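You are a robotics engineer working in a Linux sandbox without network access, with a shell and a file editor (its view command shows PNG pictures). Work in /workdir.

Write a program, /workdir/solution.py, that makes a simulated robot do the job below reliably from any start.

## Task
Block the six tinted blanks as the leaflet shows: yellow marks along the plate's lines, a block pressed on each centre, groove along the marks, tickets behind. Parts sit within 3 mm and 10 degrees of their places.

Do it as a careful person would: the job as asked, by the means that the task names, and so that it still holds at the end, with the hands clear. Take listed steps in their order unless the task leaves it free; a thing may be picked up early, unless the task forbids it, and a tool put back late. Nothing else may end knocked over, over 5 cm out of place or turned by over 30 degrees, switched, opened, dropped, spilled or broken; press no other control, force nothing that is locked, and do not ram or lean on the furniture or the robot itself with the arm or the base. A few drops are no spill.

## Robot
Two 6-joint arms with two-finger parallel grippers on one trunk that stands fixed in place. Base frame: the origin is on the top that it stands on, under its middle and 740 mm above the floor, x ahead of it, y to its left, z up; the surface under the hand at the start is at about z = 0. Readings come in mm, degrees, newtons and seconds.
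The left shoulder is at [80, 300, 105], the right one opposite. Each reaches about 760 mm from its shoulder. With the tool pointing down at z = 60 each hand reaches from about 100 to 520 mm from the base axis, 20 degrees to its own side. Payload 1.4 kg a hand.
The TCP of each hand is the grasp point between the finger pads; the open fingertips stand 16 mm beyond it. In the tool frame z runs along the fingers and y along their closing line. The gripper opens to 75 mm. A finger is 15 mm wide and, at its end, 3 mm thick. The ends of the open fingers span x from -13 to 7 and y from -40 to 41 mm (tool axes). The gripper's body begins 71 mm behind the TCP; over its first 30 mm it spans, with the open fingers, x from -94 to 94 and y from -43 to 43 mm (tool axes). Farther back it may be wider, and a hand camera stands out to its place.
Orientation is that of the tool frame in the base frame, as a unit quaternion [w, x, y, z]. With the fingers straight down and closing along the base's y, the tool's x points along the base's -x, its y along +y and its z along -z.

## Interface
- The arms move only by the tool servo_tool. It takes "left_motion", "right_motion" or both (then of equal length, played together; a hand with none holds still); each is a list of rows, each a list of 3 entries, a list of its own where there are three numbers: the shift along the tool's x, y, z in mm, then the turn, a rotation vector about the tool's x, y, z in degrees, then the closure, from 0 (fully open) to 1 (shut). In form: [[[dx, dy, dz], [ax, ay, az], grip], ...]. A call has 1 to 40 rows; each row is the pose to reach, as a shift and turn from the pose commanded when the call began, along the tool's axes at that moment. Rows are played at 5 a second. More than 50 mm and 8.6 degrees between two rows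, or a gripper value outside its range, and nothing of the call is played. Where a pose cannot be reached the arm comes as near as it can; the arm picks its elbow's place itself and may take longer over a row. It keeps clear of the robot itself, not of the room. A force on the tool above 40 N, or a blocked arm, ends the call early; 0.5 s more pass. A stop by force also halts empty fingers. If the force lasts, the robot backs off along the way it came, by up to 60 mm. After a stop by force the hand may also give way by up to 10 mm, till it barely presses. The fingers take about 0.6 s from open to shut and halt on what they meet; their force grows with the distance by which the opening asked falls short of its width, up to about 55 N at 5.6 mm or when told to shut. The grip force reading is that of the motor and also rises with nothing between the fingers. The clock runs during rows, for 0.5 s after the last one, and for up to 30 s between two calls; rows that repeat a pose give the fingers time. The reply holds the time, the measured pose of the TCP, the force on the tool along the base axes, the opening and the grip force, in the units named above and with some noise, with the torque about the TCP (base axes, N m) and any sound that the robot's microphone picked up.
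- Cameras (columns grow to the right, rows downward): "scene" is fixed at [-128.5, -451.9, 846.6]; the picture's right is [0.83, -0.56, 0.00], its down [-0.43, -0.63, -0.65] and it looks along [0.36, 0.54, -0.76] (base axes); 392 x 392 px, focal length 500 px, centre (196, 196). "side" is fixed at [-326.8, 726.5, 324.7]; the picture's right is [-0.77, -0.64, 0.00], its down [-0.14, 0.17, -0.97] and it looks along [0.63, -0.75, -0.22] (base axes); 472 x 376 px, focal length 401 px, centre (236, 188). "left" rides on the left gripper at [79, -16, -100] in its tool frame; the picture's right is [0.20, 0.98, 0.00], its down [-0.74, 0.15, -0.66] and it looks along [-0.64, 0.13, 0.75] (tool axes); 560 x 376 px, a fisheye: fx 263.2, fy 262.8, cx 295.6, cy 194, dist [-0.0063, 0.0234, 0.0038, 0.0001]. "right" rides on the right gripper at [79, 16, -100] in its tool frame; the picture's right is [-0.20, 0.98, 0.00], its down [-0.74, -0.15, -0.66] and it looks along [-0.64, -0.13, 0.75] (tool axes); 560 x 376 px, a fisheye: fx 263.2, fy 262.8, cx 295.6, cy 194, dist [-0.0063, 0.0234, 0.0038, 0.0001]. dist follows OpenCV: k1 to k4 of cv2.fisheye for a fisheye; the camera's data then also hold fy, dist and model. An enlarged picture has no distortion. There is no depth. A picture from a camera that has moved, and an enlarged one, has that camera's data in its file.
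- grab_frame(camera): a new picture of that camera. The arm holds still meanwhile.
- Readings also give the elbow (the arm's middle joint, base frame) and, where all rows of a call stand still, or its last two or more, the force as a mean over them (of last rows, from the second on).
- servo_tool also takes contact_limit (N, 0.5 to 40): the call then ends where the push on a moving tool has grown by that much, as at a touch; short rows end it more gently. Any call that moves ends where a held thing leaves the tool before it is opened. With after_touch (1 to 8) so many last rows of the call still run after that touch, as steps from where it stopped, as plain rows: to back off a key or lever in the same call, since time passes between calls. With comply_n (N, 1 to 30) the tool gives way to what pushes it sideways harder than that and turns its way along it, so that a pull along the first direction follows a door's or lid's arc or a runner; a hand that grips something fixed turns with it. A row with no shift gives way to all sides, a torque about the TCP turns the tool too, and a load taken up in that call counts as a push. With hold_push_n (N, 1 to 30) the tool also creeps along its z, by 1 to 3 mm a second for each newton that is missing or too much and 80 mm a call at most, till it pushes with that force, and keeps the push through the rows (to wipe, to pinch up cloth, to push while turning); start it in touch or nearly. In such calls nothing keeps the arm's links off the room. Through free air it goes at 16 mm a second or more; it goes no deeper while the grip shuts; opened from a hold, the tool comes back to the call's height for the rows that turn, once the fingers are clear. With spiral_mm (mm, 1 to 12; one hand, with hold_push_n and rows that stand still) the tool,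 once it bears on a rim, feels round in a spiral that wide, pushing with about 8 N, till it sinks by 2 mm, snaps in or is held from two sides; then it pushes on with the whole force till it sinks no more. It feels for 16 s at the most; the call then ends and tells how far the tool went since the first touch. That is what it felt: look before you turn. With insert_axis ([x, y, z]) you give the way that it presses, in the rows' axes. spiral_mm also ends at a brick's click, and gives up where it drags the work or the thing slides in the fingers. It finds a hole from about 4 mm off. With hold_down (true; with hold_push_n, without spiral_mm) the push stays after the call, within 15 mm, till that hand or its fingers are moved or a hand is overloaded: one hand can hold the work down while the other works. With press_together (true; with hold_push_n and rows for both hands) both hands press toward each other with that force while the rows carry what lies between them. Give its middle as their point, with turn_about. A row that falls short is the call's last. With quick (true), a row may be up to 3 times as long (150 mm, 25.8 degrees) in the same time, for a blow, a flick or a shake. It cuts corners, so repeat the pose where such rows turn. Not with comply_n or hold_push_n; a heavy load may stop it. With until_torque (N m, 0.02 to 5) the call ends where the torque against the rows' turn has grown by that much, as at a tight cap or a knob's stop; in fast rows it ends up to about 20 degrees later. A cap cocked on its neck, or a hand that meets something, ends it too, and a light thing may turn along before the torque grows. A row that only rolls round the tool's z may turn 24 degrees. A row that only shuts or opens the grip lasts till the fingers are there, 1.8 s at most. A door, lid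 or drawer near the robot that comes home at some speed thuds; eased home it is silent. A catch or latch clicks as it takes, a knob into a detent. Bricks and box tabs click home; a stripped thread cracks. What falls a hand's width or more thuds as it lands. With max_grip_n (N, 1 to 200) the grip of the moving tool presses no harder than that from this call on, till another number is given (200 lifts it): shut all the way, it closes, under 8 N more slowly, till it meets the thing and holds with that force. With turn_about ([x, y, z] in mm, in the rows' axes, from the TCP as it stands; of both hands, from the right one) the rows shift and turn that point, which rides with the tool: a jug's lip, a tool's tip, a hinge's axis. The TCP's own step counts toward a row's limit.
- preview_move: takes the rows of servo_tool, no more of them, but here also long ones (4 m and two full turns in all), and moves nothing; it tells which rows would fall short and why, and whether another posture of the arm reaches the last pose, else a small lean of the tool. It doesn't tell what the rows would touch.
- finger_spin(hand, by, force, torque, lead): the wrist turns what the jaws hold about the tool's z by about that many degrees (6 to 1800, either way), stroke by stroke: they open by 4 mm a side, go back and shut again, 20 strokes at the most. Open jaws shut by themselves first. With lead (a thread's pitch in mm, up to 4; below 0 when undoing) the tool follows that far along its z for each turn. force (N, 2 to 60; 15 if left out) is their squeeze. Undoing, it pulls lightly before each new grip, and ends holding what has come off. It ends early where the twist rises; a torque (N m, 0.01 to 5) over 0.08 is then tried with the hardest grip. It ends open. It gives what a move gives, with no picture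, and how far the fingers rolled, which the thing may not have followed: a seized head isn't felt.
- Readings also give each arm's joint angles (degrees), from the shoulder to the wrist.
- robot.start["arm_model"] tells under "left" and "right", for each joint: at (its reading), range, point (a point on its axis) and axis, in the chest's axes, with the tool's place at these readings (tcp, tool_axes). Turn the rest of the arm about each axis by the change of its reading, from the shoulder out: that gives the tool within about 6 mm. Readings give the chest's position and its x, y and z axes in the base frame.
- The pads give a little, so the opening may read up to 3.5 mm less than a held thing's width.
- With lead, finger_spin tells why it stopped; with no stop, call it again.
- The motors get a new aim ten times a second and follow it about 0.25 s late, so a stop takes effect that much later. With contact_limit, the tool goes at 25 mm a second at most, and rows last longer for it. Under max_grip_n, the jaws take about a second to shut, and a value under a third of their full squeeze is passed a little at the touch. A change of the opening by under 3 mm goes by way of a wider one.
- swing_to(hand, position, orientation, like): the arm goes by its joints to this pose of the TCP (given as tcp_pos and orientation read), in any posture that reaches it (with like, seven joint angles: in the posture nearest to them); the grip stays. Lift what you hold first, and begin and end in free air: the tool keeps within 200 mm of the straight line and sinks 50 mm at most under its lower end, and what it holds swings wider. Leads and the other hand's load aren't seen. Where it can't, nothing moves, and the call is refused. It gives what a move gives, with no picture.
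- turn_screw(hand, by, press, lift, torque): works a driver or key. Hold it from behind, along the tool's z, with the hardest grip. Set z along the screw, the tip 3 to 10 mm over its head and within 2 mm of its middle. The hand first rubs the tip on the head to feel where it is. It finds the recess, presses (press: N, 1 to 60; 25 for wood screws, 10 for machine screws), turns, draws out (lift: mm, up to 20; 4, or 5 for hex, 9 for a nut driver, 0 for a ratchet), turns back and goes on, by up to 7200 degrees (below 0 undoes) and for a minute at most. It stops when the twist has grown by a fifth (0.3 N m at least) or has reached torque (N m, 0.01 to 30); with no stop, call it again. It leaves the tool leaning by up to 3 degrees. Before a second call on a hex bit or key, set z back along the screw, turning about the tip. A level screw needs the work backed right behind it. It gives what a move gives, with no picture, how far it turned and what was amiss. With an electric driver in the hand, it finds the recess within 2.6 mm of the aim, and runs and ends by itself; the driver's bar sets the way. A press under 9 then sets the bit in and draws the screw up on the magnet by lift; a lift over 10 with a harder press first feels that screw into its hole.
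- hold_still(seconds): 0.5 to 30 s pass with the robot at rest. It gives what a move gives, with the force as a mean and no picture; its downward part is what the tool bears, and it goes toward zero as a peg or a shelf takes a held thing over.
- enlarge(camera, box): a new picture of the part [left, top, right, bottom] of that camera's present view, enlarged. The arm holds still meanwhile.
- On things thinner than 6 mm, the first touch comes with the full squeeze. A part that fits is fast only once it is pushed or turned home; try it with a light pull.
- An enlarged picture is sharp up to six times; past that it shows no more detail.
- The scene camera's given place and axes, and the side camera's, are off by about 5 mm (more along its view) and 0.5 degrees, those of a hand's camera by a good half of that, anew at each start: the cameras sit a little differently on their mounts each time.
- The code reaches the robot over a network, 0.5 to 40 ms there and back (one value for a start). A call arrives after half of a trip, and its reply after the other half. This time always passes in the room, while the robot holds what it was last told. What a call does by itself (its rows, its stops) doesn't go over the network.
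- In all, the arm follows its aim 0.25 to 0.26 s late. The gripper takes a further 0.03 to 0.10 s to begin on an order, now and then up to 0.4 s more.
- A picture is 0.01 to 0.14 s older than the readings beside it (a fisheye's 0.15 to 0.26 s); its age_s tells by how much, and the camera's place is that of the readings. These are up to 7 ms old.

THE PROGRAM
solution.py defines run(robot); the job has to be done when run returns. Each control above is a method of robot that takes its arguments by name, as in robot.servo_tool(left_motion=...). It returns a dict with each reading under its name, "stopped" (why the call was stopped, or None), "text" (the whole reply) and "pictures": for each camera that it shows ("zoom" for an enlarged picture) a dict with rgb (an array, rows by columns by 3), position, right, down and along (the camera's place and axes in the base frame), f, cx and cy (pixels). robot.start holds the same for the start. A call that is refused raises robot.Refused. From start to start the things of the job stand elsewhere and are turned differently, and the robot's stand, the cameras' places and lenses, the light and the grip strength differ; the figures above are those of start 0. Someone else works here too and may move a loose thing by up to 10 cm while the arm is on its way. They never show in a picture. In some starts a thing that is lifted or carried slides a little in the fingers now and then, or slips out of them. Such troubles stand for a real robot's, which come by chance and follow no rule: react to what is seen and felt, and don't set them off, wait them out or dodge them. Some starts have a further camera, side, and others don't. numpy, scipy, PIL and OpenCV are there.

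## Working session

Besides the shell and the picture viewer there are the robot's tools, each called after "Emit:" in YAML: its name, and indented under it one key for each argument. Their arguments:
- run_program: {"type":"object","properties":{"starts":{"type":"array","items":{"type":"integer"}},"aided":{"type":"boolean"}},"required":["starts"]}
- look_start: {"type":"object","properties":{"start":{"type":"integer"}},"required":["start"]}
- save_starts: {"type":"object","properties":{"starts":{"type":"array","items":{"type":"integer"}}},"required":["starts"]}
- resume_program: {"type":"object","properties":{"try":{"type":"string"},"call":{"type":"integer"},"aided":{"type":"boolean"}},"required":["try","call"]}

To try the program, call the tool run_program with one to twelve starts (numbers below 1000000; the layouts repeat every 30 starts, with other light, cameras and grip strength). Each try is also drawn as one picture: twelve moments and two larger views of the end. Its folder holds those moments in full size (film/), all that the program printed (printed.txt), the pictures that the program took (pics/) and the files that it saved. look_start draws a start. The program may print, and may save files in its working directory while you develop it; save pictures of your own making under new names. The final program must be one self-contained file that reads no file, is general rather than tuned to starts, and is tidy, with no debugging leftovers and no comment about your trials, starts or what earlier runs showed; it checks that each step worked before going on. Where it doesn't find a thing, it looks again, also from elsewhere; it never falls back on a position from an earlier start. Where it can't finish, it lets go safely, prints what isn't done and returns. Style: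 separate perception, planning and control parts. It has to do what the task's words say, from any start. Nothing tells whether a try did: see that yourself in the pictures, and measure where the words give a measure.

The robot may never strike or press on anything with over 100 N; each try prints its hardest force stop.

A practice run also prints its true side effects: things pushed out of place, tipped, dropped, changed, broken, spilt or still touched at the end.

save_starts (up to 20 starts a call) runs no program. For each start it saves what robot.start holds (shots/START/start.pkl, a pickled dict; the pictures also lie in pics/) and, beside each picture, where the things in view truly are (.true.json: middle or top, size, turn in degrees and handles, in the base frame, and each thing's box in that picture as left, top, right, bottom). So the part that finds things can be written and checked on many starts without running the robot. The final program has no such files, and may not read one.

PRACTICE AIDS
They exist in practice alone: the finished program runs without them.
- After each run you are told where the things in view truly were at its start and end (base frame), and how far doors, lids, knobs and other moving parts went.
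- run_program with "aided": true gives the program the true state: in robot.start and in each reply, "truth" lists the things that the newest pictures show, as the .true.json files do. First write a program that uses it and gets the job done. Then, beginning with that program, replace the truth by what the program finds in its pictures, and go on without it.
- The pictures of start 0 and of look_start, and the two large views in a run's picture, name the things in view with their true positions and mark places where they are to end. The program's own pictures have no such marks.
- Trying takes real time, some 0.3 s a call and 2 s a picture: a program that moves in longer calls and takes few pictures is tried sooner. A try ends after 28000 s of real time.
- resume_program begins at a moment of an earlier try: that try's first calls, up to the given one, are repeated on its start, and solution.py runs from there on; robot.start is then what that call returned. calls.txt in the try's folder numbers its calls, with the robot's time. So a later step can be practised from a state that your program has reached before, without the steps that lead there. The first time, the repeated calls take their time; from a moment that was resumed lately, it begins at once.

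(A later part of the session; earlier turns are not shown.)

```bash
cd /workdir && cat src/50_control.py src/60_handle.py
```

```text
# ======================================================================================
# Control
# ======================================================================================

def reported_pose(reply, side):
    pose = shift(*reply[f"{side}_tcp_pos"])
    pose[:3, :3] = Rotation.from_quat(np.roll(reply[f"{side}_orientation"], -1)).as_matrix()
    return pose


class Arm:
    """One arm. Poses are true ones: the scene's joint offsets turn them into readings.

    The joints are springs with friction, so each is aimed a little past where it is to stop.
    By how much is learnt on the way, as a sag plus the friction against the motion.
    """

    FRICTION = (0.23, 0.7, 0.55, 0.62, 0.42, 0.4)                  # degrees, to begin with
    STIFFNESS = np.array([1.4, 1.4, 1.4, 0.25, 0.18, 0.18])        # N m per degree
    FULL_OPENING = 75.0

    def __init__(self, robot, side, scene):
        self.robot, self.side, self.scene = robot, side, scene
        self.sign = 1 if side == "left" else -1
        self.kinematics = Kinematics(robot.start, side)
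        self.mount = (inverse(reported_pose(robot.start, side))
                      @ Picture(robot.start["pictures"][side]).pose)
        self.calibrated, self.closure = False, 0.0
        self.sag, self.friction = np.zeros(6), np.array(self.FRICTION)
        self.note(robot.start)
        self.aimed = self.joints
        scene.arms[side] = self

    @property
    def pose(self):
        return self.scene.frame(self.side)

    @property
    def load(self):
        return next((part for part in self.scene.parts if part.support == self.side), None)

    def note(self, reply):
        """Takes in a reply's readings."""
        angles = np.array(reply[f"{self.side}_joint angles"])[Kinematics.JOINTS]
        self.joints = self.kinematics.solve(reported_pose(reply, self.side), seed=angles)[0][0]
        self.opening = reply[f"{self.side}_grip_width"]
        self.force = np.array(reply.get(f"{self.side}_mean force", reply[f"{self.side}_contact_force"]))

    def solve(self, poses):
        return self.kinematics.solve(poses, self.scene.offsets(self.side))

    def rates(self, joints, point):
        return self.kinematics.rates(joints + self.scene.offsets(self.side), point)

    def aim(self, aims, **options):
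        """Plays one row for each aim of the joints."""
        for first in range(0, len(aims), 22):
            batch, before = np.array(aims[first:first + 22]), self.joints
            to_tool = inverse(self.kinematics.forward(self.aimed))
            steps = [untwist(to_tool @ pose) for pose in self.kinematics.forward(batch)]
            rows = [[step[:3].tolist(), step[3:].tolist(), self.closure] for step in steps]
            try:
                reply = self.robot.servo_tool(**{f"{self.side}_motion": rows}, **options)
            except self.robot.Refused as refusal:
                raise Setback(f"a move of the {self.side} arm was refused: {refusal}") from None
            self.note(reply)
            moved = np.abs(self.joints - before).max()
            self.scene.loosen(self.side, np.full(6, min(0.15, moved) + min(0.7, 0.015 * moved)))
            self.aimed = self.joints if reply["stopped"] else batch[-1]
            if reply["stopped"]:
                raise Setback(f"the {self.side} arm stopped: {reply['stopped']}")

    def follow(self, postures, pace=1.0, free=True):
        """Moves the joints through the postures. A move in free air teaches how they lag."""
        forward = self.kinematics.forward
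        aims, here, run = [], self.joints, np.zeros(6)
        for posture in postures:
            change = (posture - here) * (np.abs(posture - here) > 0.12)
            run = np.where(run * change < 0, change, run + change)
            step = untwist(inverse(forward(here)) @ forward(posture))
            turned = max(np.linalg.norm(step[3:]), np.abs(posture - here).max())
            count = 1 + int(max(np.linalg.norm(step[:3]) / 32, turned / 6) / pace)
            aims += list(np.linspace(here, posture, count + 1)[1:] + self.sag + np.sign(run) * self.friction)
            here = posture
        self.aim(aims + [aims[-1]])
        if free:
            short = np.clip(here - self.joints, -1.5, 1.5) * (np.abs(run) > 1.2)
            self.sag += 0.3 * short
            self.friction = np.clip(self.friction + 0.08 * short * np.sign(run), 0.1, 1.5)

    def move(self, pose, **manner):
        """Goes straight to a pose nearby."""
        here = self.pose
        step = untwist(inverse(here) @ pose)
        shares = np.linspace(0, 1, 2 + int(np.linalg.norm(step[:3]) / 25))[1:]
        self.follow(self.solve([here @ twist(share * step) for share in shares])[0], **manner)

    def travel(self, pose):
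        """Goes up, across over everything on the bench, and down to a pose."""
        self.follow(route(self, pose))

    def trim(self, pose, point):
        """The turns of shoulder and wrist that take a point of the hand where it is at a pose.

        They also bring the hand's heading there. Base and elbow stay: their steps are coarse.
        """
        used, turns = [Kinematics.SHOULDER, *Kinematics.WRIST], np.zeros(6)
        for _ in range(3):
            here = self.kinematics.forward(self.joints + turns + self.scene.offsets(self.side))
            spin = Rotation.from_matrix(pose[:3, :3] @ here[:3, :3].T).as_rotvec()
            error = np.r_[carry(pose, point) - carry(here, point), spin[2]]
            rates = self.rates(self.joints + turns, carry(here, point))[np.ix_(used, [0, 1, 2, 5])]
            turns[used] += np.degrees(np.linalg.solve(rates.T, error))
        return turns

    def misaim(self, pose, point):
        """By about how many mm each wrist joint keeps a point of the hand from a pose."""
        return self.trim(pose, point) * (0, 0, 0, 4.3, 3.0, 0.6)

    def nudge(self, pose, point, within):
        """Taps the wrist joints until the shoulder alone can take a point of the hand to a pose.

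        A joint jumps when it breaks free, so it gets short taps that grow until it moves.
        """
        rest, extra, last = self.joints + self.sag, np.zeros(6), np.zeros(6)
        for _ in range(8):
            turns = np.clip(self.trim(pose, point), -0.55, 0.55) * (np.abs(self.misaim(pose, point)) > within)
            if not turns.any():
                return
            extra *= turns * last > 0
            before, last = self.joints, turns
            rest[Kinematics.WRIST] = (before + self.sag)[Kinematics.WRIST]
            self.aim([rest, rest + 2 * turns + np.sign(turns) * (self.friction + 0.15 + extra), rest + turns])
            extra += 0.2 * (np.abs(self.joints - before) < 0.4 * np.abs(turns))

    def swing(self, pose, point):
        """Raises or lowers a point of the hand to its height at a pose, by the shoulder alone."""
        turns = self.trim(pose, point) * np.eye(6)[Kinematics.SHOULDER]
        self.follow([self.joints + turns], pace=0.12, free=False)

    def push(self, force, point, seconds=0.4):
        """Winds up the joints so that a point of the hand presses straight down. Zero eases off."""
        torques = -force * self.rates(self.joints, carry(self.pose, point))[:, 2] / 1000
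        aims = np.linspace(self.aimed, self.joints + self.sag + torques / self.STIFFNESS, 5)[1:]
        self.aim([*aims] + [aims[-1]] * round(5 * seconds))

    def set_opening(self, opening):
        """The fingers take this opening during the next move."""
        self.closure = float(np.clip(1 - opening / self.FULL_OPENING, 0, 1))

    def grip(self, opening, **options):
        self.set_opening(opening)
        self.aim([self.joints + self.sag] * 3, **options)


class Handler:
    """Picks up and sets down parts, steering each step by the hand's camera.

    A goal is a function that gives a part's pose to be, as the estimate now has it.
    """

    PRESS = 24.0             # newtons on a block

    def __init__(self, scene, eyes):
        self.scene, self.eyes = scene, eyes

    def pick(self, part, plan):
        arm, how = plan.arm, HANDLING[part.kind]
        point = carry(inverse(plan.grip), (0, 0, how.contact))

        def grasp(height=0.0):
            return shift(z=height) @ self.scene.pose(part) @ plan.grip

        arm.set_opening(how.opening)
        arm.travel(grasp(HOVER))
        self.eyes.follow(arm, part)
        if distance(arm.pose, grasp()) > 2.5:
            arm.move(grasp(HOVER - 4), pace=0.5)
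        arm.move(grasp(1), pace=0.4, free=False)
        for _ in range(4):
            self.eyes.follow(arm, part)
            miss = carry(arm.pose, point) - carry(grasp(), point)
            if np.linalg.norm(miss[:2]) < 1.8 and abs(miss[2]) < 1.8:
                break
            arm.nudge(grasp(), point, 0.7)
            if abs(miss[2]) > 1.2:
                arm.swing(grasp(), point)
        if np.linalg.norm(miss) > 5:
            raise Setback(f"the fingers do not get round the {part}")
        arm.grip(0, max_grip_n=how.squeeze)
        if not self.holds(arm, part):
            raise Setback(f"the fingers missed the {part}")
        self.scene.put(part, self.scene.pose(part), arm.side)
        part.local = between_pads(part.local, part.kind, how.contact)
        arm.move(shift(z=HOVER) @ arm.pose, pace=0.4)
        self.eyes.follow(arm, part)

    @staticmethod
    def holds(arm, part):
        return -4.5 < arm.opening - HANDLING[part.kind].width < 1.5

    @staticmethod
    def hand_for(arm, pose, lead=(0, 0, 0)):
        """The hand's pose with its load at a pose, and where in the hand the load's lead lies."""
        return pose @ inverse(arm.load.local), carry(arm.load.local, lead)

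    def height(self, part, pose, lead=(0, 0, 0)):
        return (carry(self.scene.pose(part), lead) - carry(pose, lead))[2]

    def place(self, arm, goal, base=None):
        """Sets the held part at its goal. A block has a base, the blank that it goes on."""
        part = arm.load
        arm.travel(self.hand_for(arm, shift(z=HOVER + 5) @ goal())[0])
        self.eyes.follow(arm, part, base)
        if base:
            self.stick(arm, goal, base)
        else:
            self.insert(arm, goal)
        self.release(arm, goal())
        self.eyes.follow(arm, part, base)

    def steer(self, arm, goal, lead, within, base=None):
        """Brings the held part's lead over a goal, so that the shoulder alone can lower it there."""
        part, hover = arm.load, 9.0
        for attempt in range(8):
            target = self.hand_for(arm, goal(), lead)
            if attempt == 0 or np.abs(arm.misaim(*target)).max() > 5:
                postures, room = arm.solve(target[0])
                if room[0] < 0.5:
                    raise Setback(f"the {part} cannot reach its place as it is held")
                lever = arm.rates(postures[0], carry(goal(), lead))[Kinematics.SHOULDER, 2]
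                postures[0, Kinematics.SHOULDER] += np.degrees(hover / lever)
                arm.follow(postures, pace=0.4)
            else:
                if self.height(part, goal(), lead) < 4:
                    arm.swing(shift(z=hover) @ target[0], target[1])
                arm.nudge(*target, 0.7 * within)
            self.eyes.follow(arm, part, base)
            if np.abs(arm.misaim(*self.hand_for(arm, goal(), lead))).max() < within * (1 + attempt / 6):
                return
        raise Setback(f"the {part} could not be steered over its place")

    def stick(self, arm, goal, base):
        """Presses a block onto its blank. The pad takes at the first touch, so it aims well."""
        part = arm.load
        self.steer(arm, goal, (0, 0, 0), 0.55, base)
        arm.swing(*self.hand_for(arm, shift(z=-3) @ goal()))
        force = self.PRESS
        for _ in range(3):
            arm.push(force, part.local[:3, 3], seconds=2)
            if arm.force[2] > self.PRESS - 4:
                arm.push(0, part.local[:3, 3])
                return
            force += min(6, self.PRESS - arm.force[2])
        arm.push(0, part.local[:3, 3])
        raise Setback(f"the {part} met nothing to be pressed on")

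    def insert(self, arm, goal):
        """Lowers a blank between its pins, or a ticket into its slot with one corner first."""
        part = arm.load
        if part.kind == "blank":
            lead, tilt, depth, within = np.zeros(3), 0.0, PIN_TOP - PLATE_SEAT_TOP - 2, 0.7
        else:
            near = np.sign(part.local[0, 0])
            lead, tilt, depth, within = near * TICKET_HALF * X, near * 2.0, SLOT_TOP - PLATE_TOP, 0.35
        for aside in [(0, 0), (0, 0), (0, 0.6), (0, -0.6), (0.7, 0), (-0.7, 0)]:
            entry = shift(*aside, depth) @ shift(*lead) @ turn(Y, tilt) @ shift(*-lead)
            self.steer(arm, lambda: goal() @ entry, lead, within)
            arm.swing(*self.hand_for(arm, shift(z=-6.5) @ goal() @ entry, lead))
            self.eyes.follow(arm, part)
            if self.height(part, goal() @ entry, lead) < -1.5 and self.sink(arm, goal):
                return
            arm.move(self.hand_for(arm, shift(z=14) @ goal() @ entry)[0], pace=0.3, free=False)
            self.eyes.follow(arm, part)
        raise Setback(f"the {part} does not go into its place")

    def sink(self, arm, goal):
        """Lets a part that has entered its place go all the way down. Tells whether it did."""
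        for beyond in (1, 3, 6):
            if self.height(arm.load, goal()) < 1.5:
                return True
            arm.move(self.hand_for(arm, shift(z=-beyond) @ goal())[0], pace=0.15, free=False)
            self.eyes.follow(arm, arm.load)
        return self.height(arm.load, goal()) < 1.5

    def release(self, arm, level):
        """Opens the fingers and rises. The part is noted as standing as high as the level."""
        part = arm.load
        pose = self.scene.pose(part)
        self.scene.put(part, flat(*pose[:2, 3], yaw_of(pose), level[2, 3]))
        arm.grip(HANDLING[part.kind].opening)
        arm.move(shift(z=HOVER) @ arm.pose, pace=0.5)
```

```bash
cd /workdir && cat src/70_job.py devlog.py devwrap.py
```

```text
# ======================================================================================
# The job
# ======================================================================================

@dataclass(eq=False)
class Place:
    """Where a part is to end, in the plate's frame. A block's place lies on a blank's."""

    name: str
    kind: str
    colour: str
    local: np.ndarray
    base: object = None
    tries: int = 0


def leaflet_steps():
    """The places, in the leaflet's order: blanks, red blocks, blue blocks, tickets."""
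    blanks, blocks = [], []
    for (colour, x), row in zip(ROWS.items(), ("front", "back")):
        seats = [Place(f"the {row} {tint} blank", "blank", tint, flat(x, y, 90, PLATE_SEAT_TOP))
                 for tint, y in COLUMNS.items()]
        blanks += seats
        blocks.append([Place(f"the block on {seat.name}", "block", colour, shift(z=BLANK_TOP) @ seat.local, seat)
                       for seat in seats])
    tickets = [Place(f"the {tint} ticket", "ticket", tint, flat(SLOT_X, y, -90, PLATE_TOP))
               for tint, y in COLUMNS.items()]
    return [blanks, *blocks, tickets]


class Job:
    TRIES = 4                # for each place
    AROUND = [(0, 0), (90, 0), (-80, 0), (0, 120), (0, -120)]

    def __init__(self, robot):
        self.scene = Scene()
        self.left, self.right = self.arms = [Arm(robot, side, self.scene) for side in ("left", "right")]
        self.eyes = Eyes(robot, self.scene)
        self.handler = Handler(self.scene, self.eyes)
        self.steps = leaflet_steps()
        self.active, self.reaches = None, {}

    # ---- looking round

    def engage(self, arm):
        """Parks the other arm before this one goes to work."""
        if arm is not self.active:
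            other = self.right if arm is self.left else self.left
            other.travel(parking(other, self.reaches[arm]))
            self.active = arm

    def overlook(self, point, away=300, swing=0):
        """Brings a hand's camera over a point and gives its arm, or None if neither gets there."""
        for arm in self.arms if point[1] > -100 else self.arms[::-1]:
            pose = viewpoint(arm, np.r_[point[:2], PLATE_TOP], away, swing)
            if pose is not None:
                self.engage(arm)
                arm.set_opening(arm.FULL_OPENING)
                arm.travel(pose)
                return arm
        return None

    def find_fixtures(self):
        """Spots the plate and the boards from afar, then makes sure of each from close by."""
        rough = {name: flat(*place) for name, place in spot_fixtures(self.eyes.fixed_view("scene")).items()}
        self.reaches = {self.left: rough["right board"][1, 3] - 80, self.right: rough["plate"][1, 3] + 80}
        for name in ("plate", "right board", "left board"):
            middles = [carry(rough[name], FIXTURES[name].middle)[:2]]
            if name != "plate":
                middles.append(carry(self.scene.frame("plate"), (*BESIDE[name], 0))[:2])
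            for offset, middle in itertools.product(self.AROUND, middles):
                arm = self.overlook(middle + offset, away=330)
                if arm and self.eyes.find_fixture(arm, name, middle + offset):
                    break
            else:
                raise Setback(f"the {name} cannot be found")
            if name != "plate":
                self.eyes.discover(self.eyes.look(arm), arm, self.middle(name), 170)

    def middle(self, name):
        return carry(self.scene.frame(name), FIXTURES[name].middle)[:2]

    def take_stock(self, *hints):
        """Looks from one place after another until every part is known."""
        centres = [*hints] + [self.middle(name) for name in ("left board", "right board", "plate")]
        views = [(centre + offset, swing) for group in (centres[:len(hints)], centres[len(hints):])
                 for offset, swing in zip(self.AROUND, (0, 0, 0, 30, -30)) for centre in group]
        for point, swing in views:
            if not self.scene.missing():
                return
            arm = self.overlook(point, 260, swing)
            if arm:
                self.eyes.discover(self.eyes.look(arm), arm, point, 170)

    # ---- what is where

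    def occupants(self, place):
        """The parts that stand on a place, well or badly."""
        pose, room = self.scene.frame("plate") @ place.local, 2 * BLANK_RADIUS if place.kind == "blank" else 30
        return [part for part in self.scene.all_of(place.kind)
                if part.support not in self.scene.arms and distance(self.scene.pose(part), pose) < room]

    def holder(self, place):
        """The part that fills a place as the leaflet asks, or None."""
        for part in self.occupants(place):
            if part.colour == place.colour and (not place.base or self.holder(place.base)):
                miss = inverse(self.goal(place)) @ self.scene.pose(part)
                period = 360 if part.kind == "ticket" else 180
                if np.linalg.norm(miss[:3, 3]) < 2.7 and abs(wrap(yaw_of(miss), period)) < 8:
                    return part
        return None

    def goal(self, place):
        if place.base:
            return self.scene.pose(self.occupants(place.base)[0]) @ shift(z=BLANK_TOP)
        return self.scene.frame("plate") @ place.local

    def is_stuck(self, part):
        """Whether a block and a blank, one of them this part, are glued together."""
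        partner = {"blank": "block", "block": "blank"}.get(part.kind)
        return any(distance(self.scene.pose(part), self.scene.pose(other)) < BLANK_RADIUS
                   for other in self.scene.all_of(partner))

    def undone(self):
        return [place for step in self.steps for place in step if not self.holder(place)]

    # ---- doing it

    def next_move(self, step):
        """The part, place and plan to go on with in a step, or None."""
        def plan(part, place):
            if part.colour != place.colour or any(other is not part for other in self.occupants(place)):
                return None
            return plan_transfer(self.scene, part, self.goal(place), self.arms,
                                 self.occupants(place.base) if place.base else [])

        holders = [self.holder(place) for place in step]
        places = [place for place, holder in zip(step, holders) if not holder and place.tries < self.TRIES
                  and (not place.base or self.holder(place.base))]
        parts = [part for part in self.scene.all_of(step[0].kind) if part not in holders and not self.is_stuck(part)]
        plans = [[plan(part, place) for place in places] for part in parts]
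        costs = np.array([[plan.cost ** 2 if plan else 1e6 for plan in row] for row in plans])
        moves = [(parts[i], places[j], plans[i][j])
                 for i, j in zip(*linear_sum_assignment(costs.reshape(len(parts), len(places)))) if plans[i][j]]
        return min(moves, key=lambda move: move[2].cost + 5 * (move[2].arm is not self.active), default=None)

    def transfer(self, part, place, plan):
        place.tries += 1
        self.engage(plan.arm)
        self.handler.pick(part, plan)
        self.handler.place(plan.arm, lambda: self.goal(place) @ plan.flip, place.base and self.holder(place.base))

    def work(self):
        self.find_fixtures()
        self.take_stock()
        for step in self.steps:
            while move := self.next_move(step):
                self.transfer(*move)
        for arm in self.arms:
            arm.travel(parking(arm, -1000 * arm.sign))


def run(robot):
    job = Job(robot)
    job.work()
    for place in job.undone():
        print(f"Not done: {place.name}")


# ---- development log
_LOG=[]
def _f(v,n=1): return '['+' '.join(f'{x:.{n}f}' for x in np.ravel(v))+']'
def _log(*a): _LOG.append(' '.join(map(str,a)))
def _wrap(cls,name,after=None,before=None):
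    f=getattr(cls,name)
    def g(self,*a,**k):
        if before: before(self,*a,**k)
        try: r=f(self,*a,**k)
        except Setback as e:
            if not getattr(e,'seen',0): _log(f'!! setback #{_ncall()}',e); e.seen=1
            raise
        if after: after(self,r,*a,**k)
        return r
    setattr(cls,name,g)
_G={'goal':None,'fit':None,'al':'','grip':None}
def _ncall():
    r=_G['robot']; return len(r.calls) if 'calls' in r.__dict__ else r.i
_wrap(Eyes,'__init__',lambda s,r,robot,sc:_G.update(robot=robot))
_wrap(Tracer,'polish',lambda s,r,*a:_G.update(fit=r))
_wrap(View,'trace',lambda s,r,*a:_G.update(share=r[1],best=max(_G.get('best',0),r[1])))
_wrap(Scene,'align',lambda s,r,arm,p,*a:_G.update(al=f"al {_G['fit'].share:.2f}") or (r or _log(f'  #{_ncall()} align failed',_G['al'])))
_wrap(Scene,'anchor',lambda s,r,n,pl,*a:_log('anchor',f'#{_ncall()}',n,r,_G['al'],_f(pl,0),_f(s.state[s.SLOTS[n]])))
def _meas(s,r,v,part):
    P=s.scene.pose(part);t=f"   #{_ncall()} {_G['al']} {part.kind} {_G['share']:.2f}"+(f" d{_f(_G['fit'].state)}" if np.abs(_G['fit'].state[:3]).max()>1.5 or not r else "")
    try:
        if part.support in s.scene.arms and _G['goal']:
            a=s.scene.arms[part.support];t+=f" miss{_f(untwist(inverse(_G['goal']())@P))} F{_f(a.force,0)}"
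        elif part.support in s.scene.arms: t+=f" w{s.scene.arms[part.support].opening} held{_f(carry(part.local,(0,0,HANDLING[part.kind].contact)))}"
        elif _G['grip'] is not None:
            a=_G['arm'];t+=f" hand{_f(np.r_[(a.pose-P@_G['grip'])[:3,3],untwist(inverse(P@_G['grip'])@a.pose)[3:]])}"
        elif part is not _G.get('part') and _G['goal']:
            if r and np.abs(_G['fit'].state[:3]).max()<1.5 and _G['share']>.7: return
        elif _G['goal']: t+=f" AT{_f(untwist(inverse(_G['goal']())@P)[[0,1,5]])}"
    except Exception as e: t+=repr(e)
    _log(t)
_wrap(Eyes,'measure',_meas)
_wrap(Eyes,'identify',lambda s,r,v,a,k,c,m,g:_log('  id',f'#{_ncall()}',k,_f(g[0][:3,3],0),f"{s.scene.parts[-1].colour} {s.scene.parts[-1].redness:.2f}" if r else 'NO',f"{_G['best']:.2f}"),lambda *a:_G.update(best=0))
_wrap(Eyes,'calibrate',lambda s,r,a,p:_log('cal',a.side,a.calibrated,_f(_G['fit'].state),f"{_G['fit'].share:.2f}"))
_wrap(Handler,'pick',lambda s,r,p,pl:_G.update(grip=None),lambda s,p,pl:(_G.update(goal=None,grip=pl.grip,arm=pl.arm,part=p),_log(f"PICK #{_ncall()}",p,pl.arm.side,f"lean {180-tilt_of(pl.grip):.0f} cost {pl.cost:.1f}",_f(s.scene.pose(p)[:3,3],0),'sag',_f(pl.arm.sag),'fr',_f(pl.arm.friction))))
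_wrap(Handler,'place',lambda s,r,*a:_G.update(goal=None),lambda s,a,g,*b:_G.update(goal=g,grip=None))
_wrap(Arm,'aim')
_wrap(Eyes,'follow')
_wrap(Arm,'push',lambda s,r,f,*a,**k:f and _log(f'  #{_ncall()} push',round(f),_f(s.force)))
def _nb(s,p,pt,w): _G['nb']=(_ncall(),s.misaim(p,pt))
_wrap(Arm,'nudge',lambda s,r,p,pt,w:_log(f"    nudge {_ncall()-_G['nb'][0]}x",_f(_G['nb'][1][3:]),'->',_f(s.misaim(p,pt)[3:])),_nb)


# ---- development wrapper
import pickle as _pk, traceback as _tb, time as _tm
class _Rec:
    def __init__(s, robot):
        s._r=robot; s.start=robot.start; s.Refused=robot.Refused; s.calls=[]; s.notes=[]
    def __getattr__(s, name):
        f=getattr(s._r,name)
        def g(**kw):
            try: r=f(**kw)
            except s.Refused as e:
                s.calls.append((name,kw,('refused',str(e)))); raise
            s.calls.append((name,kw,r)); return r
        return g
_run=run
def run(robot):
    np.set_printoptions(precision=2,suppress=True,linewidth=200)
    rec=_Rec(robot)
    try: _run(rec)
    except Exception: print(_tb.format_exc()[-1200:])
    def pack(r):
        if not isinstance(r,dict): return r
        r=dict(r)
        if r.get('pictures'): r['pictures']={k:{**p,'rgb':cv2.imencode('.png',np.asarray(p['rgb']))[1]} for k,p in r['pictures'].items()}
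        return r
    open("log.txt","w").write("\n".join(_LOG)+"\n")
    _pk.dump((pack(robot.start),[(n,k,pack(r)) for n,k,r in rec.calls]),open('rec.pkl','wb'))
```

```bash
cd /workdir && ls runs && ls runs/018_start2 | head -20 && head -c 9000 runs/018_start2/log.txt
```

```text
002_start1
004_start2
005_start2
006_start2
007_start2
008_start2
009_start2
010_start0
010_start13
010_start14
010_start26
010_start28
010_start3
011_start3
012_start13
012_start26
013_start2
014_start2
015_start2
016_start2
017_start2
018_start2
calls.txt
film
film.png
log.txt
pics
printed.txt
rec.pkl
solution.py
cal left True [-4.0 -3.6 1.2 0.1 -0.1 0.1] 0.99
anchor #5 plate True al 0.83 [340 180 3] [353.4 193.7 2.3]
anchor #7 right board True al 0.78 [273 -19 0] [279.7 -25.5 -2.6]
  id #9 blank [195 -21 20] brown 0.35 0.97
  id #10 blank [280 -24 20] green -0.39 0.97
  id #11 blank [297 -223 0] NO 0.05
  id #12 blank [377 -219 0] NO 0.00
  id #13 blank [364 -31 20] grey -0.01 0.98
  id #14 block [184 -32 25] NO 0.15
  id #15 block [191 -4 25] NO 0.19
  id #16 block [200 -34 25] NO 0.13
  id #17 block [176 -96 9] blue 0.00 0.88
  id #18 block [221 -97 9] blue 0.00 0.81
  id #19 block [266 -100 9] blue 0.00 0.76
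anchor #21 left board True al 0.80 [349 380 9] [348.9 376.4 7.5]
  id #23 blank [265 366 20] grey -0.01 0.92
  id #24 blank [349 376 20] brown 0.32 0.98
  id #25 blank [430 386 20] green -0.43 1.00
  id #26 block [239 438 9] red 0.00 0.82
  id #27 block [284 445 9] red 0.00 0.91
  id #28 block [328 450 9] red 0.00 0.96
  id #29 block [359 377 28] NO 0.12
  id #30 block [361 378 25] NO 0.12
  id #31 block [449 585 0] NO 0.11
  id #32 ticket [372 445 8] green -0.48 1.00
  id #33 ticket [441 454 8] grey -0.03 1.00
  id #34 ticket [476 458 8] brown 0.32 1.00
PICK #34 green blank left lean 0 cost 0.8 [434 387 20] sag [0.1 0.0 0.2 -0.0 -0.0 -0.0] fr [0.2 0.7 0.6 0.6 0.4 0.4]
   #37 al 0.82 blank 0.80 hand[-0.6 -0.7 26.2 -0.5 0.2 0.9]
   #40 al 0.83 blank 0.70 hand[-2.8 -1.7 -1.7 -0.6 0.3 -0.3]
    nudge 3x [-3.0 0.6 -0.2] -> [-0.4 -0.4 -0.1]
   #46 al 0.85 blank 0.67 hand[-0.8 0.4 -2.8 -0.4 -0.5 -0.3]
    nudge 1x [-0.2 -0.9 -0.2] -> [-0.2 -0.5 -0.3]
   #50 al 0.86 blank 0.67 hand[-0.8 -0.5 -2.1 -0.0 -0.4 -0.4]
    nudge 0x [-0.6 -0.0 -0.2] -> [-0.6 -0.0 -0.2]
   #53 al 0.85 blank 0.67 hand[-0.8 -0.5 -2.1 -0.0 -0.5 -0.4]
    nudge 0x [-0.6 -0.0 -0.2] -> [-0.6 -0.0 -0.2]
   #58 al 0.77 blank 0.92 w53.6 held[-1.7 0.2 5.0]
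   #61 al 0.91 blank 0.77 miss[-2.0 1.3 30.4 -0.2 -0.3 -0.0] F[-2 1 1]
   #64 al 0.94 blank 0.83 miss[-1.8 2.3 11.7 -0.5 0.4 -0.5] F[2 -1 0]
    nudge 8x [-2.5 3.0 0.3] -> [-0.0 0.5 0.3]
   #74 al 0.93 blank 0.77 miss[-0.1 -1.7 10.3 -1.5 -0.2 -0.3] F[1 -0 -1]
   #77 al 0.92 blank 0.79 miss[0.8 0.1 -0.5 -0.2 -0.9 -0.3] F[-2 1 1]
   #81 al 0.92 blank 0.81 AT[0.4 0.7 -1.2]
PICK #81 brown blank left lean 0 cost 0.8 [196 -20 20] sag [0.0 -0.1 0.1 -0.0 0.0 -0.0] fr [0.2 0.7 0.7 0.7 0.4 0.4]
   #84 al 0.79 blank 0.67 hand[-0.6 3.5 23.9 -0.2 0.4 0.0]
   #88 al 0.77 blank 0.62 hand[-0.5 -0.5 2.1 0.1 -0.1 0.1]
    nudge 3x [-0.3 0.7 0.0] -> [-0.4 -0.5 0.0]
   #94 al 0.79 blank 0.67 hand[-0.2 0.6 0.3 -0.5 -0.1 0.1]
   #98 al 0.77 blank 0.88 w53.8 held[-1.3 -0.1 7.7]
   #102 al 0.92 blank 0.79 miss[2.3 5.3 28.9 0.3 -0.5 0.1] F[1 -1 1]
   #105 al 0.94 blank 0.71 miss[-0.0 -1.7 13.0 -1.6 0.7 -0.2] F[0 -0 2]
    nudge 3x [-0.9 -0.4 0.1] -> [0.3 0.1 0.1]
   #110 al 0.93 blank 0.65 miss[-0.3 -3.0 13.2 -1.9 0.9 -0.2] F[-1 0 -0]
   #113 al 0.92 blank 0.62 miss[1.1 0.7 -0.3 1.2 -0.3 -0.2] F[-3 1 2]
   #117 al 0.93 blank 0.72 AT[0.3 0.1 -0.1]
PICK #117 green blank left lean 0 cost 0.8 [281 -25 20] sag [0.1 -0.1 0.1 -0.2 0.0 0.0] fr [0.2 0.7 0.5 0.7 0.4 0.4]
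   #121 al 0.90 blank 0.92 hand[2.3 -3.8 27.1 -0.1 -0.0 -0.2]
   #125 al 0.92 blank 0.78 hand[-0.7 0.7 -1.1 0.1 0.3 0.1]
   #129 al 0.92 blank 0.88 w54.0 held[-2.5 -0.1 5.2]
   #132 al 0.83 blank 0.90 miss[0.2 2.3 29.2 -0.1 -0.8 -0.1] F[-0 -1 1]
   #135 al 0.86 blank 0.79 miss[-1.6 0.2 11.2 -1.2 1.0 0.1] F[1 -2 -0]
    nudge 1x [-0.9 1.3 -0.1] -> [0.4 -0.2 0.0]
   #138 al 0.82 blank 0.71 miss[-0.7 -2.6 11.4 -2.0 0.9 0.1] F[0 -0 0]
    nudge 1x [0.6 -1.3 -0.1] -> [-0.1 0.0 -0.1]
   #141 al 0.83 blank 0.79 miss[-1.7 -1.2 11.0 -1.5 1.3 0.1] F[-3 3 -1]
   #144 al 0.87 blank 0.72 miss[-0.6 1.4 -0.5 0.1 0.1 -0.0] F[-3 1 2]
   #148 al 0.89 blank 0.84 AT[0.1 1.5 -0.0]
PICK #148 grey blank left lean 0 cost 0.8 [364 -29 20] sag [0.1 -0.3 0.3 -0.2 0.0 -0.0] fr [0.2 0.8 0.6 0.7 0.4 0.4]
   #152 al 0.85 blank 0.62 hand[0.5 0.6 28.0 0.0 -0.1 0.4]
   #155 al 0.80 blank 0.58 hand[-1.1 1.6 -0.9 -0.3 -0.1 -0.0]
    nudge 1x [-1.7 -0.5 -0.0] -> [-0.0 0.2 0.1]
   #158 al 0.81 blank 0.63 hand[0.6 -0.1 -1.0 0.4 -0.3 0.0]
   #162 al 0.87 blank 0.83 w53.6 held[-0.5 -0.2 6.3]
   #165 al 0.83 blank 0.81 miss[0.5 6.4 29.4 0.2 0.1 -0.1] F[1 -0 1]
   #168 al 0.86 blank 0.77 miss[0.6 1.1 10.1 -0.3 0.6 0.4] F[2 1 1]
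    nudge 5x [-3.4 -0.6 -0.3] -> [-0.0 -0.3 -0.2]
   #175 al 0.87 blank 0.67 miss[0.6 -1.7 8.6 -0.9 0.2 0.3] F[-1 -0 -1]
   #178 al 0.92 blank 0.82 miss[0.3 1.4 0.1 2.6 -0.1 0.2] F[-3 0 5]
   #182 al 0.88 blank 0.87 AT[-0.1 1.0 0.2]
PICK #182 grey blank left lean 0 cost 0.8 [264 366 20] sag [0.1 -0.0 0.2 -0.3 0.0 -0.1] fr [0.2 0.8 0.5 0.7 0.4 0.4]
   #185 al 0.92 blank 0.90 hand[-1.4 -1.7 22.5 -0.5 0.1 0.2]
   #188 al 0.86 blank 0.83 hand[-0.2 -0.3 -0.3 -0.3 0.0 -0.2]
   #192 al 0.96 blank 0.94 w53.8 held[-1.4 -0.1 6.2]
   #195 al 0.88 blank 0.90 miss[0.6 -1.8 29.0 -0.1 0.4 0.3] F[1 0 1]
   #198 al 0.73 blank 0.67 miss[-0.4 -2.7 12.7 -1.3 -0.1 -0.1] F[3 1 -0]
    nudge 5x [0.8 0.5 0.1] -> [0.4 0.4 0.1]
   #205 al 0.77 blank 0.67 miss[0.1 -2.3 12.1 -1.2 -0.3 -0.1] F[-0 0 0]
   #208 al 0.72 blank 0.80 miss[0.0 1.3 -0.5 2.2 -0.6 -0.2] F[-1 0 2]
   #212 al 0.86 blank 0.78 AT[-0.6 0.4 -0.2]
PICK #212 brown blank left lean 0 cost 0.8 [349 378 20] sag [0.0 -0.1 0.2 -0.2 0.0 -0.2] fr [0.2 0.8 0.5 0.7 0.4 0.3]
   #215 al 0.80 blank 0.75 hand[-3.0 -0.8 24.1 -0.4 -0.1 0.7]
   #219 al 0.76 blank 0.58 hand[-0.8 -1.2 0.4 -0.4 0.2 0.4]
   #223 al 0.75 blank 0.88 w53.8 held[-2.4 0.0 8.0]
   #226 al 0.85 blank 0.94 miss[0.3 0.9 32.1 1.1 -0.1 0.0] F[0 0 2]
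   #229 al 0.83 blank 0.73 miss[-0.2 -2.5 13.7 -1.6 0.3 -0.1] F[3 0 0]
   #232 al 0.87 blank 0.72 miss[0.6 1.0 -0.6 0.8 -0.4 -0.2] F[-2 1 4]
   #236 al 0.86 blank 0.77 AT[-0.1 0.6 -0.3]
PICK #236 red block left lean 0 cost 0.8 [240 441 9] sag [0.0 -0.2 0.2 -0.1 0.0 -0.1] fr [0.2 0.8 0.5 0.7 0.4 0.3]
   #240 al 0.93 block 0.93 hand[0.9 -0.4 25.0 0.4 0.1 -0.7]
   #243 al 0.83 block 0.99 hand[-0.6 -0.5 -1.3 0.5 -0.1 0.2]
   #247 al 0.93 block 0.98 w13.6 held[0.3 0.0 9.8]
   #250 al 0.80 block 0.91 miss[3.6 -1.5 31.5 -0.1 -0.2 0.1] F[0 1 1]
   #253 al 0.88 block 0.93 miss[-2.7 -2.6 10.0 -2.2 0.4 0.1] F[4 -0 0]
    nudge 2x [-0.5 1.9 0.2] -> [0.0 -0.4 0.3]
   #257 al 0.88 block 0.98 miss[-0.4 -3.3 10.0 -2.5 -0.6 -0.5] F[1 0 1]
  #259 push 24 [2.0 -0.3 23.4]
   #264 al 0.84 block 0.74 AT[-0.2 -0.9 -0.3]
PICK #264 red block left lean 0 cost 0.8 [284 447 9] sag [0.2 -0.3 0.3 -0.2 0.0 0.1] fr [0.2 0.8 0.6 0.8 0.4 0.4]
   #267 al 0.88 block 0.97 hand[-4.2 -1.1 22.8 0.5 0.1 -1.7]
   #271 al 0.87 block 0.97 hand[-1.7 -0.4 -0.1 -0.1 0.1 -0.3]
   #275 al 0.87 block 0.95 w13.6 held[-0.2 -0.0 11.0]
   #278 al 0.83 block 1.00 miss[-0.6 -1.0 31.6 -0.0 -0.4 0.5] F[0 1 1]
   #281 al 0.83 block 1.00 miss[-2.2 -2.3 10.4 -1.9 1.3 -0.1] F[0 -1 1]
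    nudge 2x [0.1 1.1 0.3] -> [0.1 0.1 0.3]
   #285 al 0.81 block 1.00 miss[-1.5 -2.8 10.7 -2.1 1.2 -0.4] F[1 -0 -0]
  #287 push 24 [1.9 -1.0 22.5]
   #292 al 0.85 block 0.77 AT[-0.5 -0.6 -1.7]
PICK #292 red block left lean 0 cost 0.8 [329 453 9] sag [0.1 -0.3 0.2 -0.1 0.0 -0.1] fr [0.2 0.7 0.6 0.7 0.4 0.4]
   #295 al 0.88 block 0.96 hand[-1.5 0.1 25.1 0.1 0.3 -2.1]
   #298 al 0.83 block 0.97 hand[-0.8 -0.1 1.5 0.2 0.3 -0.5]
   #302 al 0.86 block 1.00 w13.6 held[-0.2 0.0 12.7]
   #305 al 0.83 block 0.89 miss[0.8 0.3 31.5 -0.6 -0.0 0.5] F[2 -0 2]
   #305 al 0.83 blank 0.81 d[-1.4 -2.0 0.2 -0.1 -0.0 1.0]
   #308 al 0.79 block 0.93 miss[-1.6 -1.3 8.7 -1.3 0.4 -0.5] F[0 -0 1]
   #308 al 0.79 blank 0.93 d[1.1 1.9 0.5 -0.0 0.1 -0.4]
    nudge 7x [1.9 -0.1 0.0] -> [-0.0 -0.0 0.0]
   #317 al 0.80 block 0.93 miss[-1.0 -2.3 9.4 -0.9 -0.4 0.2] F[-2 2 -2]
    nudge 5x [0.5 -0.7 -0.2] -> [0.1 0.4 -0.1]
   #324 al 0.79 block 0.89 miss[-1.4 -1.7 10.6 -0.8 -0.4 0.5] F[-1 2 -1]
  #326 push 24 [-0.7 0.6 19.8]
  #327 push 28 [-0.2 0.1 25.2]
   #332 al 0.76 block 0.70 AT[1.3 1.1 0.2]
PICK #332 blue block left lean 0 cost 0.8 [175 -96 9] sag [0.1 -0.1 0.0 -0.1 0.0 -0.0] fr [0.2 0.7 0.6 0.7 0.4 0.3]
   #335 al 0.81 block 0.88 hand[-0.9 0.9 25.2 0.1 0.0 2.5]
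   #338 al 0.78 block 0.97 hand[-0.4 -1.6 1.8 -0.1 -0.1 0.5]
    nudge 5x [1.0 1.1 0.3] -> [-0.5 -0.3 0.4]
   #346 al 0.78 block 0.96 hand[1.0 0.0 2.2 -0.5 0.6 0.6]
    nudge 0x [-0.4 -0.6 0.4] -> [-0.4 -0.6 0.4]
   #349 al 0.79 block 0.96 hand[1.1 0.2 1.5 -0.5 0.7 0.5]
   #353 al 0.83 block 0.91 w13.6 held[0.1 0.1 13.6]
   #356 al 0.85 block 1.00 miss[0.9 2.2 32.1 0.1 -1.2 0.1] F[-0 -0 1]
   #359 al 0.90 block 1.00 miss[-1.0 -1.9 9.3 -1.4 0.1 0.0] F[3 -1 0]
  #361 push 24 [0.5 0.2 21.6]
   #366 al 0.85 block 0.68 d[2.0 0.0 0.1 -0.1 0.0 0.4] AT[-0.2 0.2 0.4]
PICK #366 blue block left lean 0 cost 0.8 [220 -98 9] sag [0.0 -0.1 0.2 -0.4 0.0 -0.0] fr [0.2 0.7 0.4 0.6 0.4 0.3]
   #370 al 0.65 block 0.97 hand[0.3 2.6 23.8 0.1 -0.0 3.8]
   #374 al 0.63 block 1.00 hand[1.6 -1.9 2.0 -0.5 0.1 -0.4]
    nudge 1x [2.2 -0.9 -0.2] -> [-0.6 -0.2 -0.2]
   #378 al 0.57 block 0.99 hand[-0.8 -0.1 0.8 0.1 -0.5 -0.2]
   #382 al 0.60 block 0.9
```

```bash
cd /workdir && cat dev.py rp.py smoke.py lint.py; tail -c 3000 runs/018_start2/log.txt
```

```text
import glob,pickle,json,types,sys
def source(): return ''.join(open(f).read() for f in sorted(glob.glob('/workdir/src/*.py')))
open('/workdir/_sol.py','w').write(source())
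import importlib; sys.dont_write_bytecode=True
from _sol import *
from mont import mont,save
np.set_printoptions(precision=2,suppress=True,linewidth=200)
def start(i): return pickle.load(open(f'/workdir/shots/{i}/start.pkl','rb'))
def truth(i): return json.load(open(f'/workdir/shots/{i}/pics/000_scene.true.json'))['things']
def draw(pic,edges,found=None,s=1,im=None):
    if im is None: im=cv2.resize((255*np.clip(pic.rgb/255,0,1)**.8).astype(np.uint8),None,fx=s,fy=s,interpolation=cv2.INTER_CUBIC)
    for k,p in enumerate(pic.project(edges.point)):
        if np.isfinite(p).all() and abs(p).max()<3000: cv2.circle(im,tuple(int(round(v)) for v in ((p+.5)*s-.5)*16),15,(0,255,255) if found is None or found[k] else (255,0,255),-1,cv2.LINE_AA,4)
    return im
def readpose(r,h):
    q=r[h+'_orientation'];T=shift(*r[h+'_tcp_pos']);T[:3,:3]=Rotation.from_quat([*q[1:],q[0]]).as_matrix();return T
def rec(run):
    d=sorted(glob.glob(f'/workdir/runs/*{run}*') if isinstance(run,str) else glob.glob(f'/workdir/runs/*_start{run}'))[-1]
    S,C=pickle.load(open(d+'/rec.pkl','rb'))
    for r in [S]+[c[2] for c in C]:
        if isinstance(r,dict):
            for p in (r.get('pictures') or {}).values(): p['rgb']=cv2.imdecode(p['rgb'],1)
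    return S,C
class End(BaseException): pass
class Replay:
    class Refused(Exception): pass
    def __init__(s,run): s.start,s.C=rec(run);s.i=0
    def __getattr__(s,name):
        def g(**kw):
            if s.i>=len(s.C) or s.C[s.i][0]!=name: raise End(s.i,name)
            s.i+=1;r=s.C[s.i-1][2]
            if isinstance(r,tuple): raise s.Refused(r[1])
            return r
        return g
# replay a run with the source it was made with, capturing every measure()
import glob,sys,types,pickle,cv2,numpy as np
from dev import rec,Replay,End,draw
def capture(run,cache=True):
    import os
    d=sorted(glob.glob(f'/workdir/runs/*{run}*'))[-1]
    fn=d+'/cap.pkl'
    if cache and os.path.exists(fn): return pickle.load(open(fn,'rb'))
    src=open(d+'/solution.py').read().split('# ---- development log')[0]
    m=types.ModuleType('old');sys.modules['old']=m;exec(src,m.__dict__)
    R=Replay(run);out=[]
    f=m.Eyes.measure
    def g(s,v,p,*a,**k):
        before=s.scene.pose(p);r=f(s,v,p,*a,**k)
        arm=min(s.scene.arms.values(),key=lambda a:np.linalg.norm(a.pose[:3,3]-v.eye))
        out.append(dict(i=R.i,kind=p.kind,colour=p.colour,support=p.support,before=before,after=s.scene.pose(p),cam=v.pose,white=v.picture.white,ok=r,hand=arm.pose,opening=arm.opening,side=arm.side,mount=arm.mount,joints=arm.joints,offsets=s.scene.offsets(arm.side).copy(),
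          plate=s.scene.frame('plate'),fixtures={n:s.scene.frame(n) for n in s.scene.fixtures},solids=[('self' if o is p else o if isinstance(o,str) else str(o),x.planes.astype('f4'),x.wire[:0]) for o,x in v.solids]))
        return r
    m.Eyes.measure=g
    try: m.run(R)
    except (End,Exception) as e: print('replay ended',repr(e))
    pickle.dump(out,open(fn,'wb'));return out
if __name__=='__main__': print(len(capture(sys.argv[1],False)))
# replays a recorded run against the current source + log, until the calls diverge
import sys,types,traceback
from dev import Replay,End,source
m=types.ModuleType('cur');sys.modules['cur']=m;exec(compile(source()+open('devlog.py').read(),'solution.py','exec'),m.__dict__)
R=Replay(sys.argv[1])
try: m.run(R)
except End as e: print('diverged',e)
except Exception: print(traceback.format_exc()[-900:])
open('v/log.txt','w').write('\n'.join(m._LOG)+'\n')
print('\n'.join(m._LOG[-int(sys.argv[2]) if len(sys.argv)>2 else -8:]))
import ast,symtable,builtins,glob,re
src=''.join(open(f).read() for f in sorted(glob.glob('/workdir/src/*.py')))
top=symtable.symtable(src,'s','exec');defined={s.get_name() for s in top.get_symbols() if s.is_assigned() or s.is_imported() or s.is_namespace()}
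used=set()
def walk(t):
    for s in t.get_symbols():
        if s.is_referenced() and (s.is_global() or t is top):
            used.add(s.get_name())
            if s.get_name() not in defined and not hasattr(builtins,s.get_name()): print('undefined',s.get_name(),'in',t.get_name())
        if t.get_type()=='function' and s.is_local() and not s.is_referenced() and not s.is_parameter() and s.get_name()!='_' and not any(s.get_name() in c.get_identifiers() for c in t.get_children()): print('unused local',s.get_name(),t.get_name())
    for c in t.get_children(): walk(c)
walk(top)
tree=ast.parse(src)
attrs={n.attr for n in ast.walk(tree) if isinstance(n,ast.Attribute)}
names={n.id for n in ast.walk(tree) if isinstance(n,ast.Name) and isinstance(n.ctx,ast.Load)}
print('unused globals',[n for n in defined-names-{'run'} if not n.startswith('.')],end=' ')
print('unused methods',[f.name for c in ast.walk(tree) if isinstance(c,ast.ClassDef) for f in c.body if isinstance(f,ast.FunctionDef) and f.name not in attrs and not f.name.startswith('__')])
own={f.name for c in ast.walk(tree) if isinstance(c,ast.ClassDef) for f in c.body if isinstance(f,ast.FunctionDef)}|{n.attr for n in ast.walk(tree) if isinstance(n,ast.Attribute) and isinstance(n.ctx,ast.Store)}|{n.id for n in ast.walk(tree) if isinstance(n,ast.Name) and isinstance(n.ctx,ast.Store)}
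for n in ast.walk(tree):
    if isinstance(n,ast.Attribute) and isinstance(n.value,(ast.Name,ast.Attribute)):
        o=n.value.id if isinstance(n.value,ast.Name) else n.value.attr
        if o in('self','arm','scene','eyes','handler','part','place','plan','view','job','how') and n.attr not in own and n.attr!='__dict__': print('unknown attr',o,n.attr,n.lineno)
.7 -0.8 1.8 0.0 0.8 0.2]
    nudge 0x [0.4 0.6 0.1] -> [0.4 0.6 0.1]
   #502 al 0.97 ticket 0.91 d[1.7 -0.4 -0.4 0.6 -0.7 0.1] w0.4 held[-1.8 -0.8 9.4]
   #505 al 0.96 ticket 0.88 miss[-0.7 -0.2 32.4 -0.9 1.9 0.2] F[-5 1 -1]
   #508 al 0.92 ticket 0.90 miss[0.8 0.5 23.6 1.1 -1.4 -0.2] F[4 -1 2]
    nudge 8x [-1.4 0.5 0.1] -> [-0.6 0.2 0.1]
   #518 al 0.92 ticket 0.98 miss[1.7 1.7 24.9 1.7 -2.4 -0.2] F[1 -1 0]
    nudge 2x [-0.3 1.1 0.1] -> [-0.1 0.1 0.1]
   #522 al 0.93 ticket 0.95 miss[0.5 2.5 24.8 1.9 -2.5 -0.2] F[-1 -0 0]
   #525 al 0.93 ticket 0.94 miss[-0.1 0.0 10.3 -0.1 -1.8 -0.4] F[-2 0 1]
   #528 al 0.98 ticket 0.93 miss[-0.8 0.3 0.2 0.3 -0.5 0.1] F[1 0 2]
   #532 al 0.96 ticket 0.76 AT[0.6 -0.3 0.3]
PICK #532 brown ticket left lean 0 cost 0.0 [475 460 8] sag [-0.1 -0.3 0.1 -0.2 -0.0 -0.1] fr [0.2 0.8 0.6 0.7 0.4 0.4]
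   #535 al 0.73 ticket 0.74 hand[1.0 0.2 25.9 -0.2 0.0 0.4]
   #538 al 0.75 ticket 0.88 hand[0.2 -0.4 1.1 0.1 -0.1 -0.5]
   #542 al 0.74 ticket 0.95 w0.4 held[-1.4 0.5 7.2]
   #545 al 0.80 ticket 0.97 miss[-2.4 0.1 33.4 0.2 -0.2 0.6] F[3 -2 1]
   #548 al 0.81 ticket 0.76 miss[2.2 -0.5 22.3 1.1 -2.3 -0.5] F[4 -2 1]
    nudge 1x [-1.6 1.9 0.3] -> [-0.1 -0.1 -0.2]
   #551 al 0.79 ticket 0.86 miss[-0.6 0.5 22.3 0.9 -0.9 0.1] F[0 -0 -1]
    nudge 5x [-1.1 -0.6 -0.1] -> [0.2 0.2 -0.1]
   #558 al 0.81 ticket 0.94 miss[1.5 2.3 22.8 1.6 -2.1 0.4] F[1 -1 0]
    nudge 3x [1.0 0.4 -0.3] -> [0.1 -0.1 0.1]
   #563 al 0.81 ticket 0.93 miss[1.2 2.0 23.7 1.5 -2.1 -0.3] F[1 -0 -1]
   #566 al 0.79 ticket 0.90 miss[0.4 0.1 7.6 -0.6 -1.2 -0.4] F[-3 1 -0]
   #569 al 0.84 ticket 0.96 miss[-0.6 0.9 -0.0 -0.0 -0.4 -0.1] F[2 -0 2]
   #573 al 0.83 ticket 0.74 AT[-1.6 1.4 -0.1]
PICK #573 green ticket left lean 10 cost 0.5 [371 447 8] sag [-0.0 -0.3 0.3 -0.4 -0.1 -0.1] fr [0.2 0.8 0.5 0.6 0.4 0.4]
   #576 al 0.82 ticket 0.74 hand[-0.0 0.6 23.5 0.5 0.1 0.5]
   #579 al 0.78 ticket 0.90 hand[-2.6 -1.8 -1.1 0.2 0.1 -0.4]
    nudge 2x [-2.5 0.7 -0.2] -> [0.5 -0.1 -0.1]
   #583 al 0.80 ticket 0.57 hand[0.6 0.7 -0.8 -0.5 0.9 -0.1]
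   #587 al 0.82 ticket 0.91 w0.4 held[-2.5 0.2 7.8]
   #590 al 0.73 ticket 0.70 miss[-0.2 -0.4 27.2 -0.1 -0.5 -0.1] F[5 -3 2]
   #593 al 0.74 ticket 0.93 miss[1.4 1.1 23.3 0.8 -3.0 0.2] F[7 -4 1]
    nudge 7x [0.1 0.6 -0.1] -> [0.2 -0.1 -0.2]
   #602 al 0.73 ticket 0.90 miss[0.5 1.8 23.8 1.0 -2.9 0.4] F[-0 1 0]
   #605 al 0.73 ticket 0.76 miss[0.0 0.2 12.9 -0.2 -2.3 0.3] F[-0 -1 2]
   #608 al 0.80 ticket 0.90 miss[0.7 2.2 29.7 0.2 -2.7 0.2] F[-2 2 -2]
   #611 al 0.74 ticket 0.90 miss[0.0 2.0 23.1 0.9 -2.5 0.1] F[6 -3 2]
    nudge 8x [0.2 -0.7 -0.1] -> [2.2 0.4 -0.2]
   #621 al 0.73 ticket 0.90 miss[3.1 3.0 22.7 1.2 -3.0 -0.0] F[-3 1 -1]
    nudge 8x [2.1 1.1 -0.0] -> [0.3 0.3 0.0]
   #631 al 0.75 ticket 0.94 miss[0.9 1.5 23.0 0.9 -2.7 -0.0] F[-2 2 -2]
   #634 al 0.70 ticket 0.85 miss[0.7 -0.1 10.5 -0.3 -2.0 -0.1] F[0 1 1]
   #637 al 0.71 ticket 0.89 miss[0.6 0.4 0.5 0.1 -0.6 0.0] F[-1 2 0]
   #641 al 0.77 ticket 0.95 AT[0.3 0.5 0.0]
```

```bash
cd /workdir && ls -t *.py | head -8 && cat h2.py mont.py | head -80 && time python3 rp.py 018
```

```text
solution.py
lint.py
_sol.py
smoke.py
devlog.py
j6.py
q6.py
x3.py
from ba import *
from g2 import toolcam
np.set_printoptions(precision=2,suppress=True,linewidth=200)
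L=pickle.load(open('runs/009_start2/log.pkl','rb'));g=pickle.load(open('ba2.pkl','rb'))[0]
org=np.array([356.3,190,0]);x=np.array([4,1,-7,2,-2.4,-4.])
for i,l in enumerate(L):
    c=Cam(l['pic'])
    x,nin,P,ok=fit(c,lambda l:plate(g,l),org,[(7,1),(5,1),(4,2),(3,2),(2,2)],x)
    p=np.array(l['read']['left_tcp_pos']);cm=c.moved(x)
    print(i,x[3:],'tcp err',cm.pos+cm.R@c.R.T@(p-c.pos)-p,nin)
import pickle,numpy as np,cv2,sys
def mont(ims,cols,labels=None):
    h=max(i.shape[0] for i in ims); w=max(i.shape[1] for i in ims)
    rows=(len(ims)+cols-1)//cols
    M=np.zeros((rows*h,cols*w,3),np.uint8)
    for k,i in enumerate(ims):
        i=np.ascontiguousarray(i)
        if labels: cv2.putText(i,str(labels[k]),(4,18),0,0.6,(255,255,0),2)
        M[k//cols*h:k//cols*h+i.shape[0],k%cols*w:k%cols*w+i.shape[1]]=i
    return M
def save(p,M): cv2.imwrite(p,M[...,::-1])
if __name__=='__main__':
    S=[pickle.load(open(f'shots/{i}/start.pkl','rb')) for i in range(12)]
    save('v/scenes.png',mont([s['pictures']['scene']['rgb'].copy() for s in S],4,list(range(12))))
    save('v/lefts.png',mont([s['pictures']['left']['rgb'].copy() for s in S[:9]],3,list(range(9))))
174
real	1m28.789s
user	2m6.008s
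sys	0m1.213s
```

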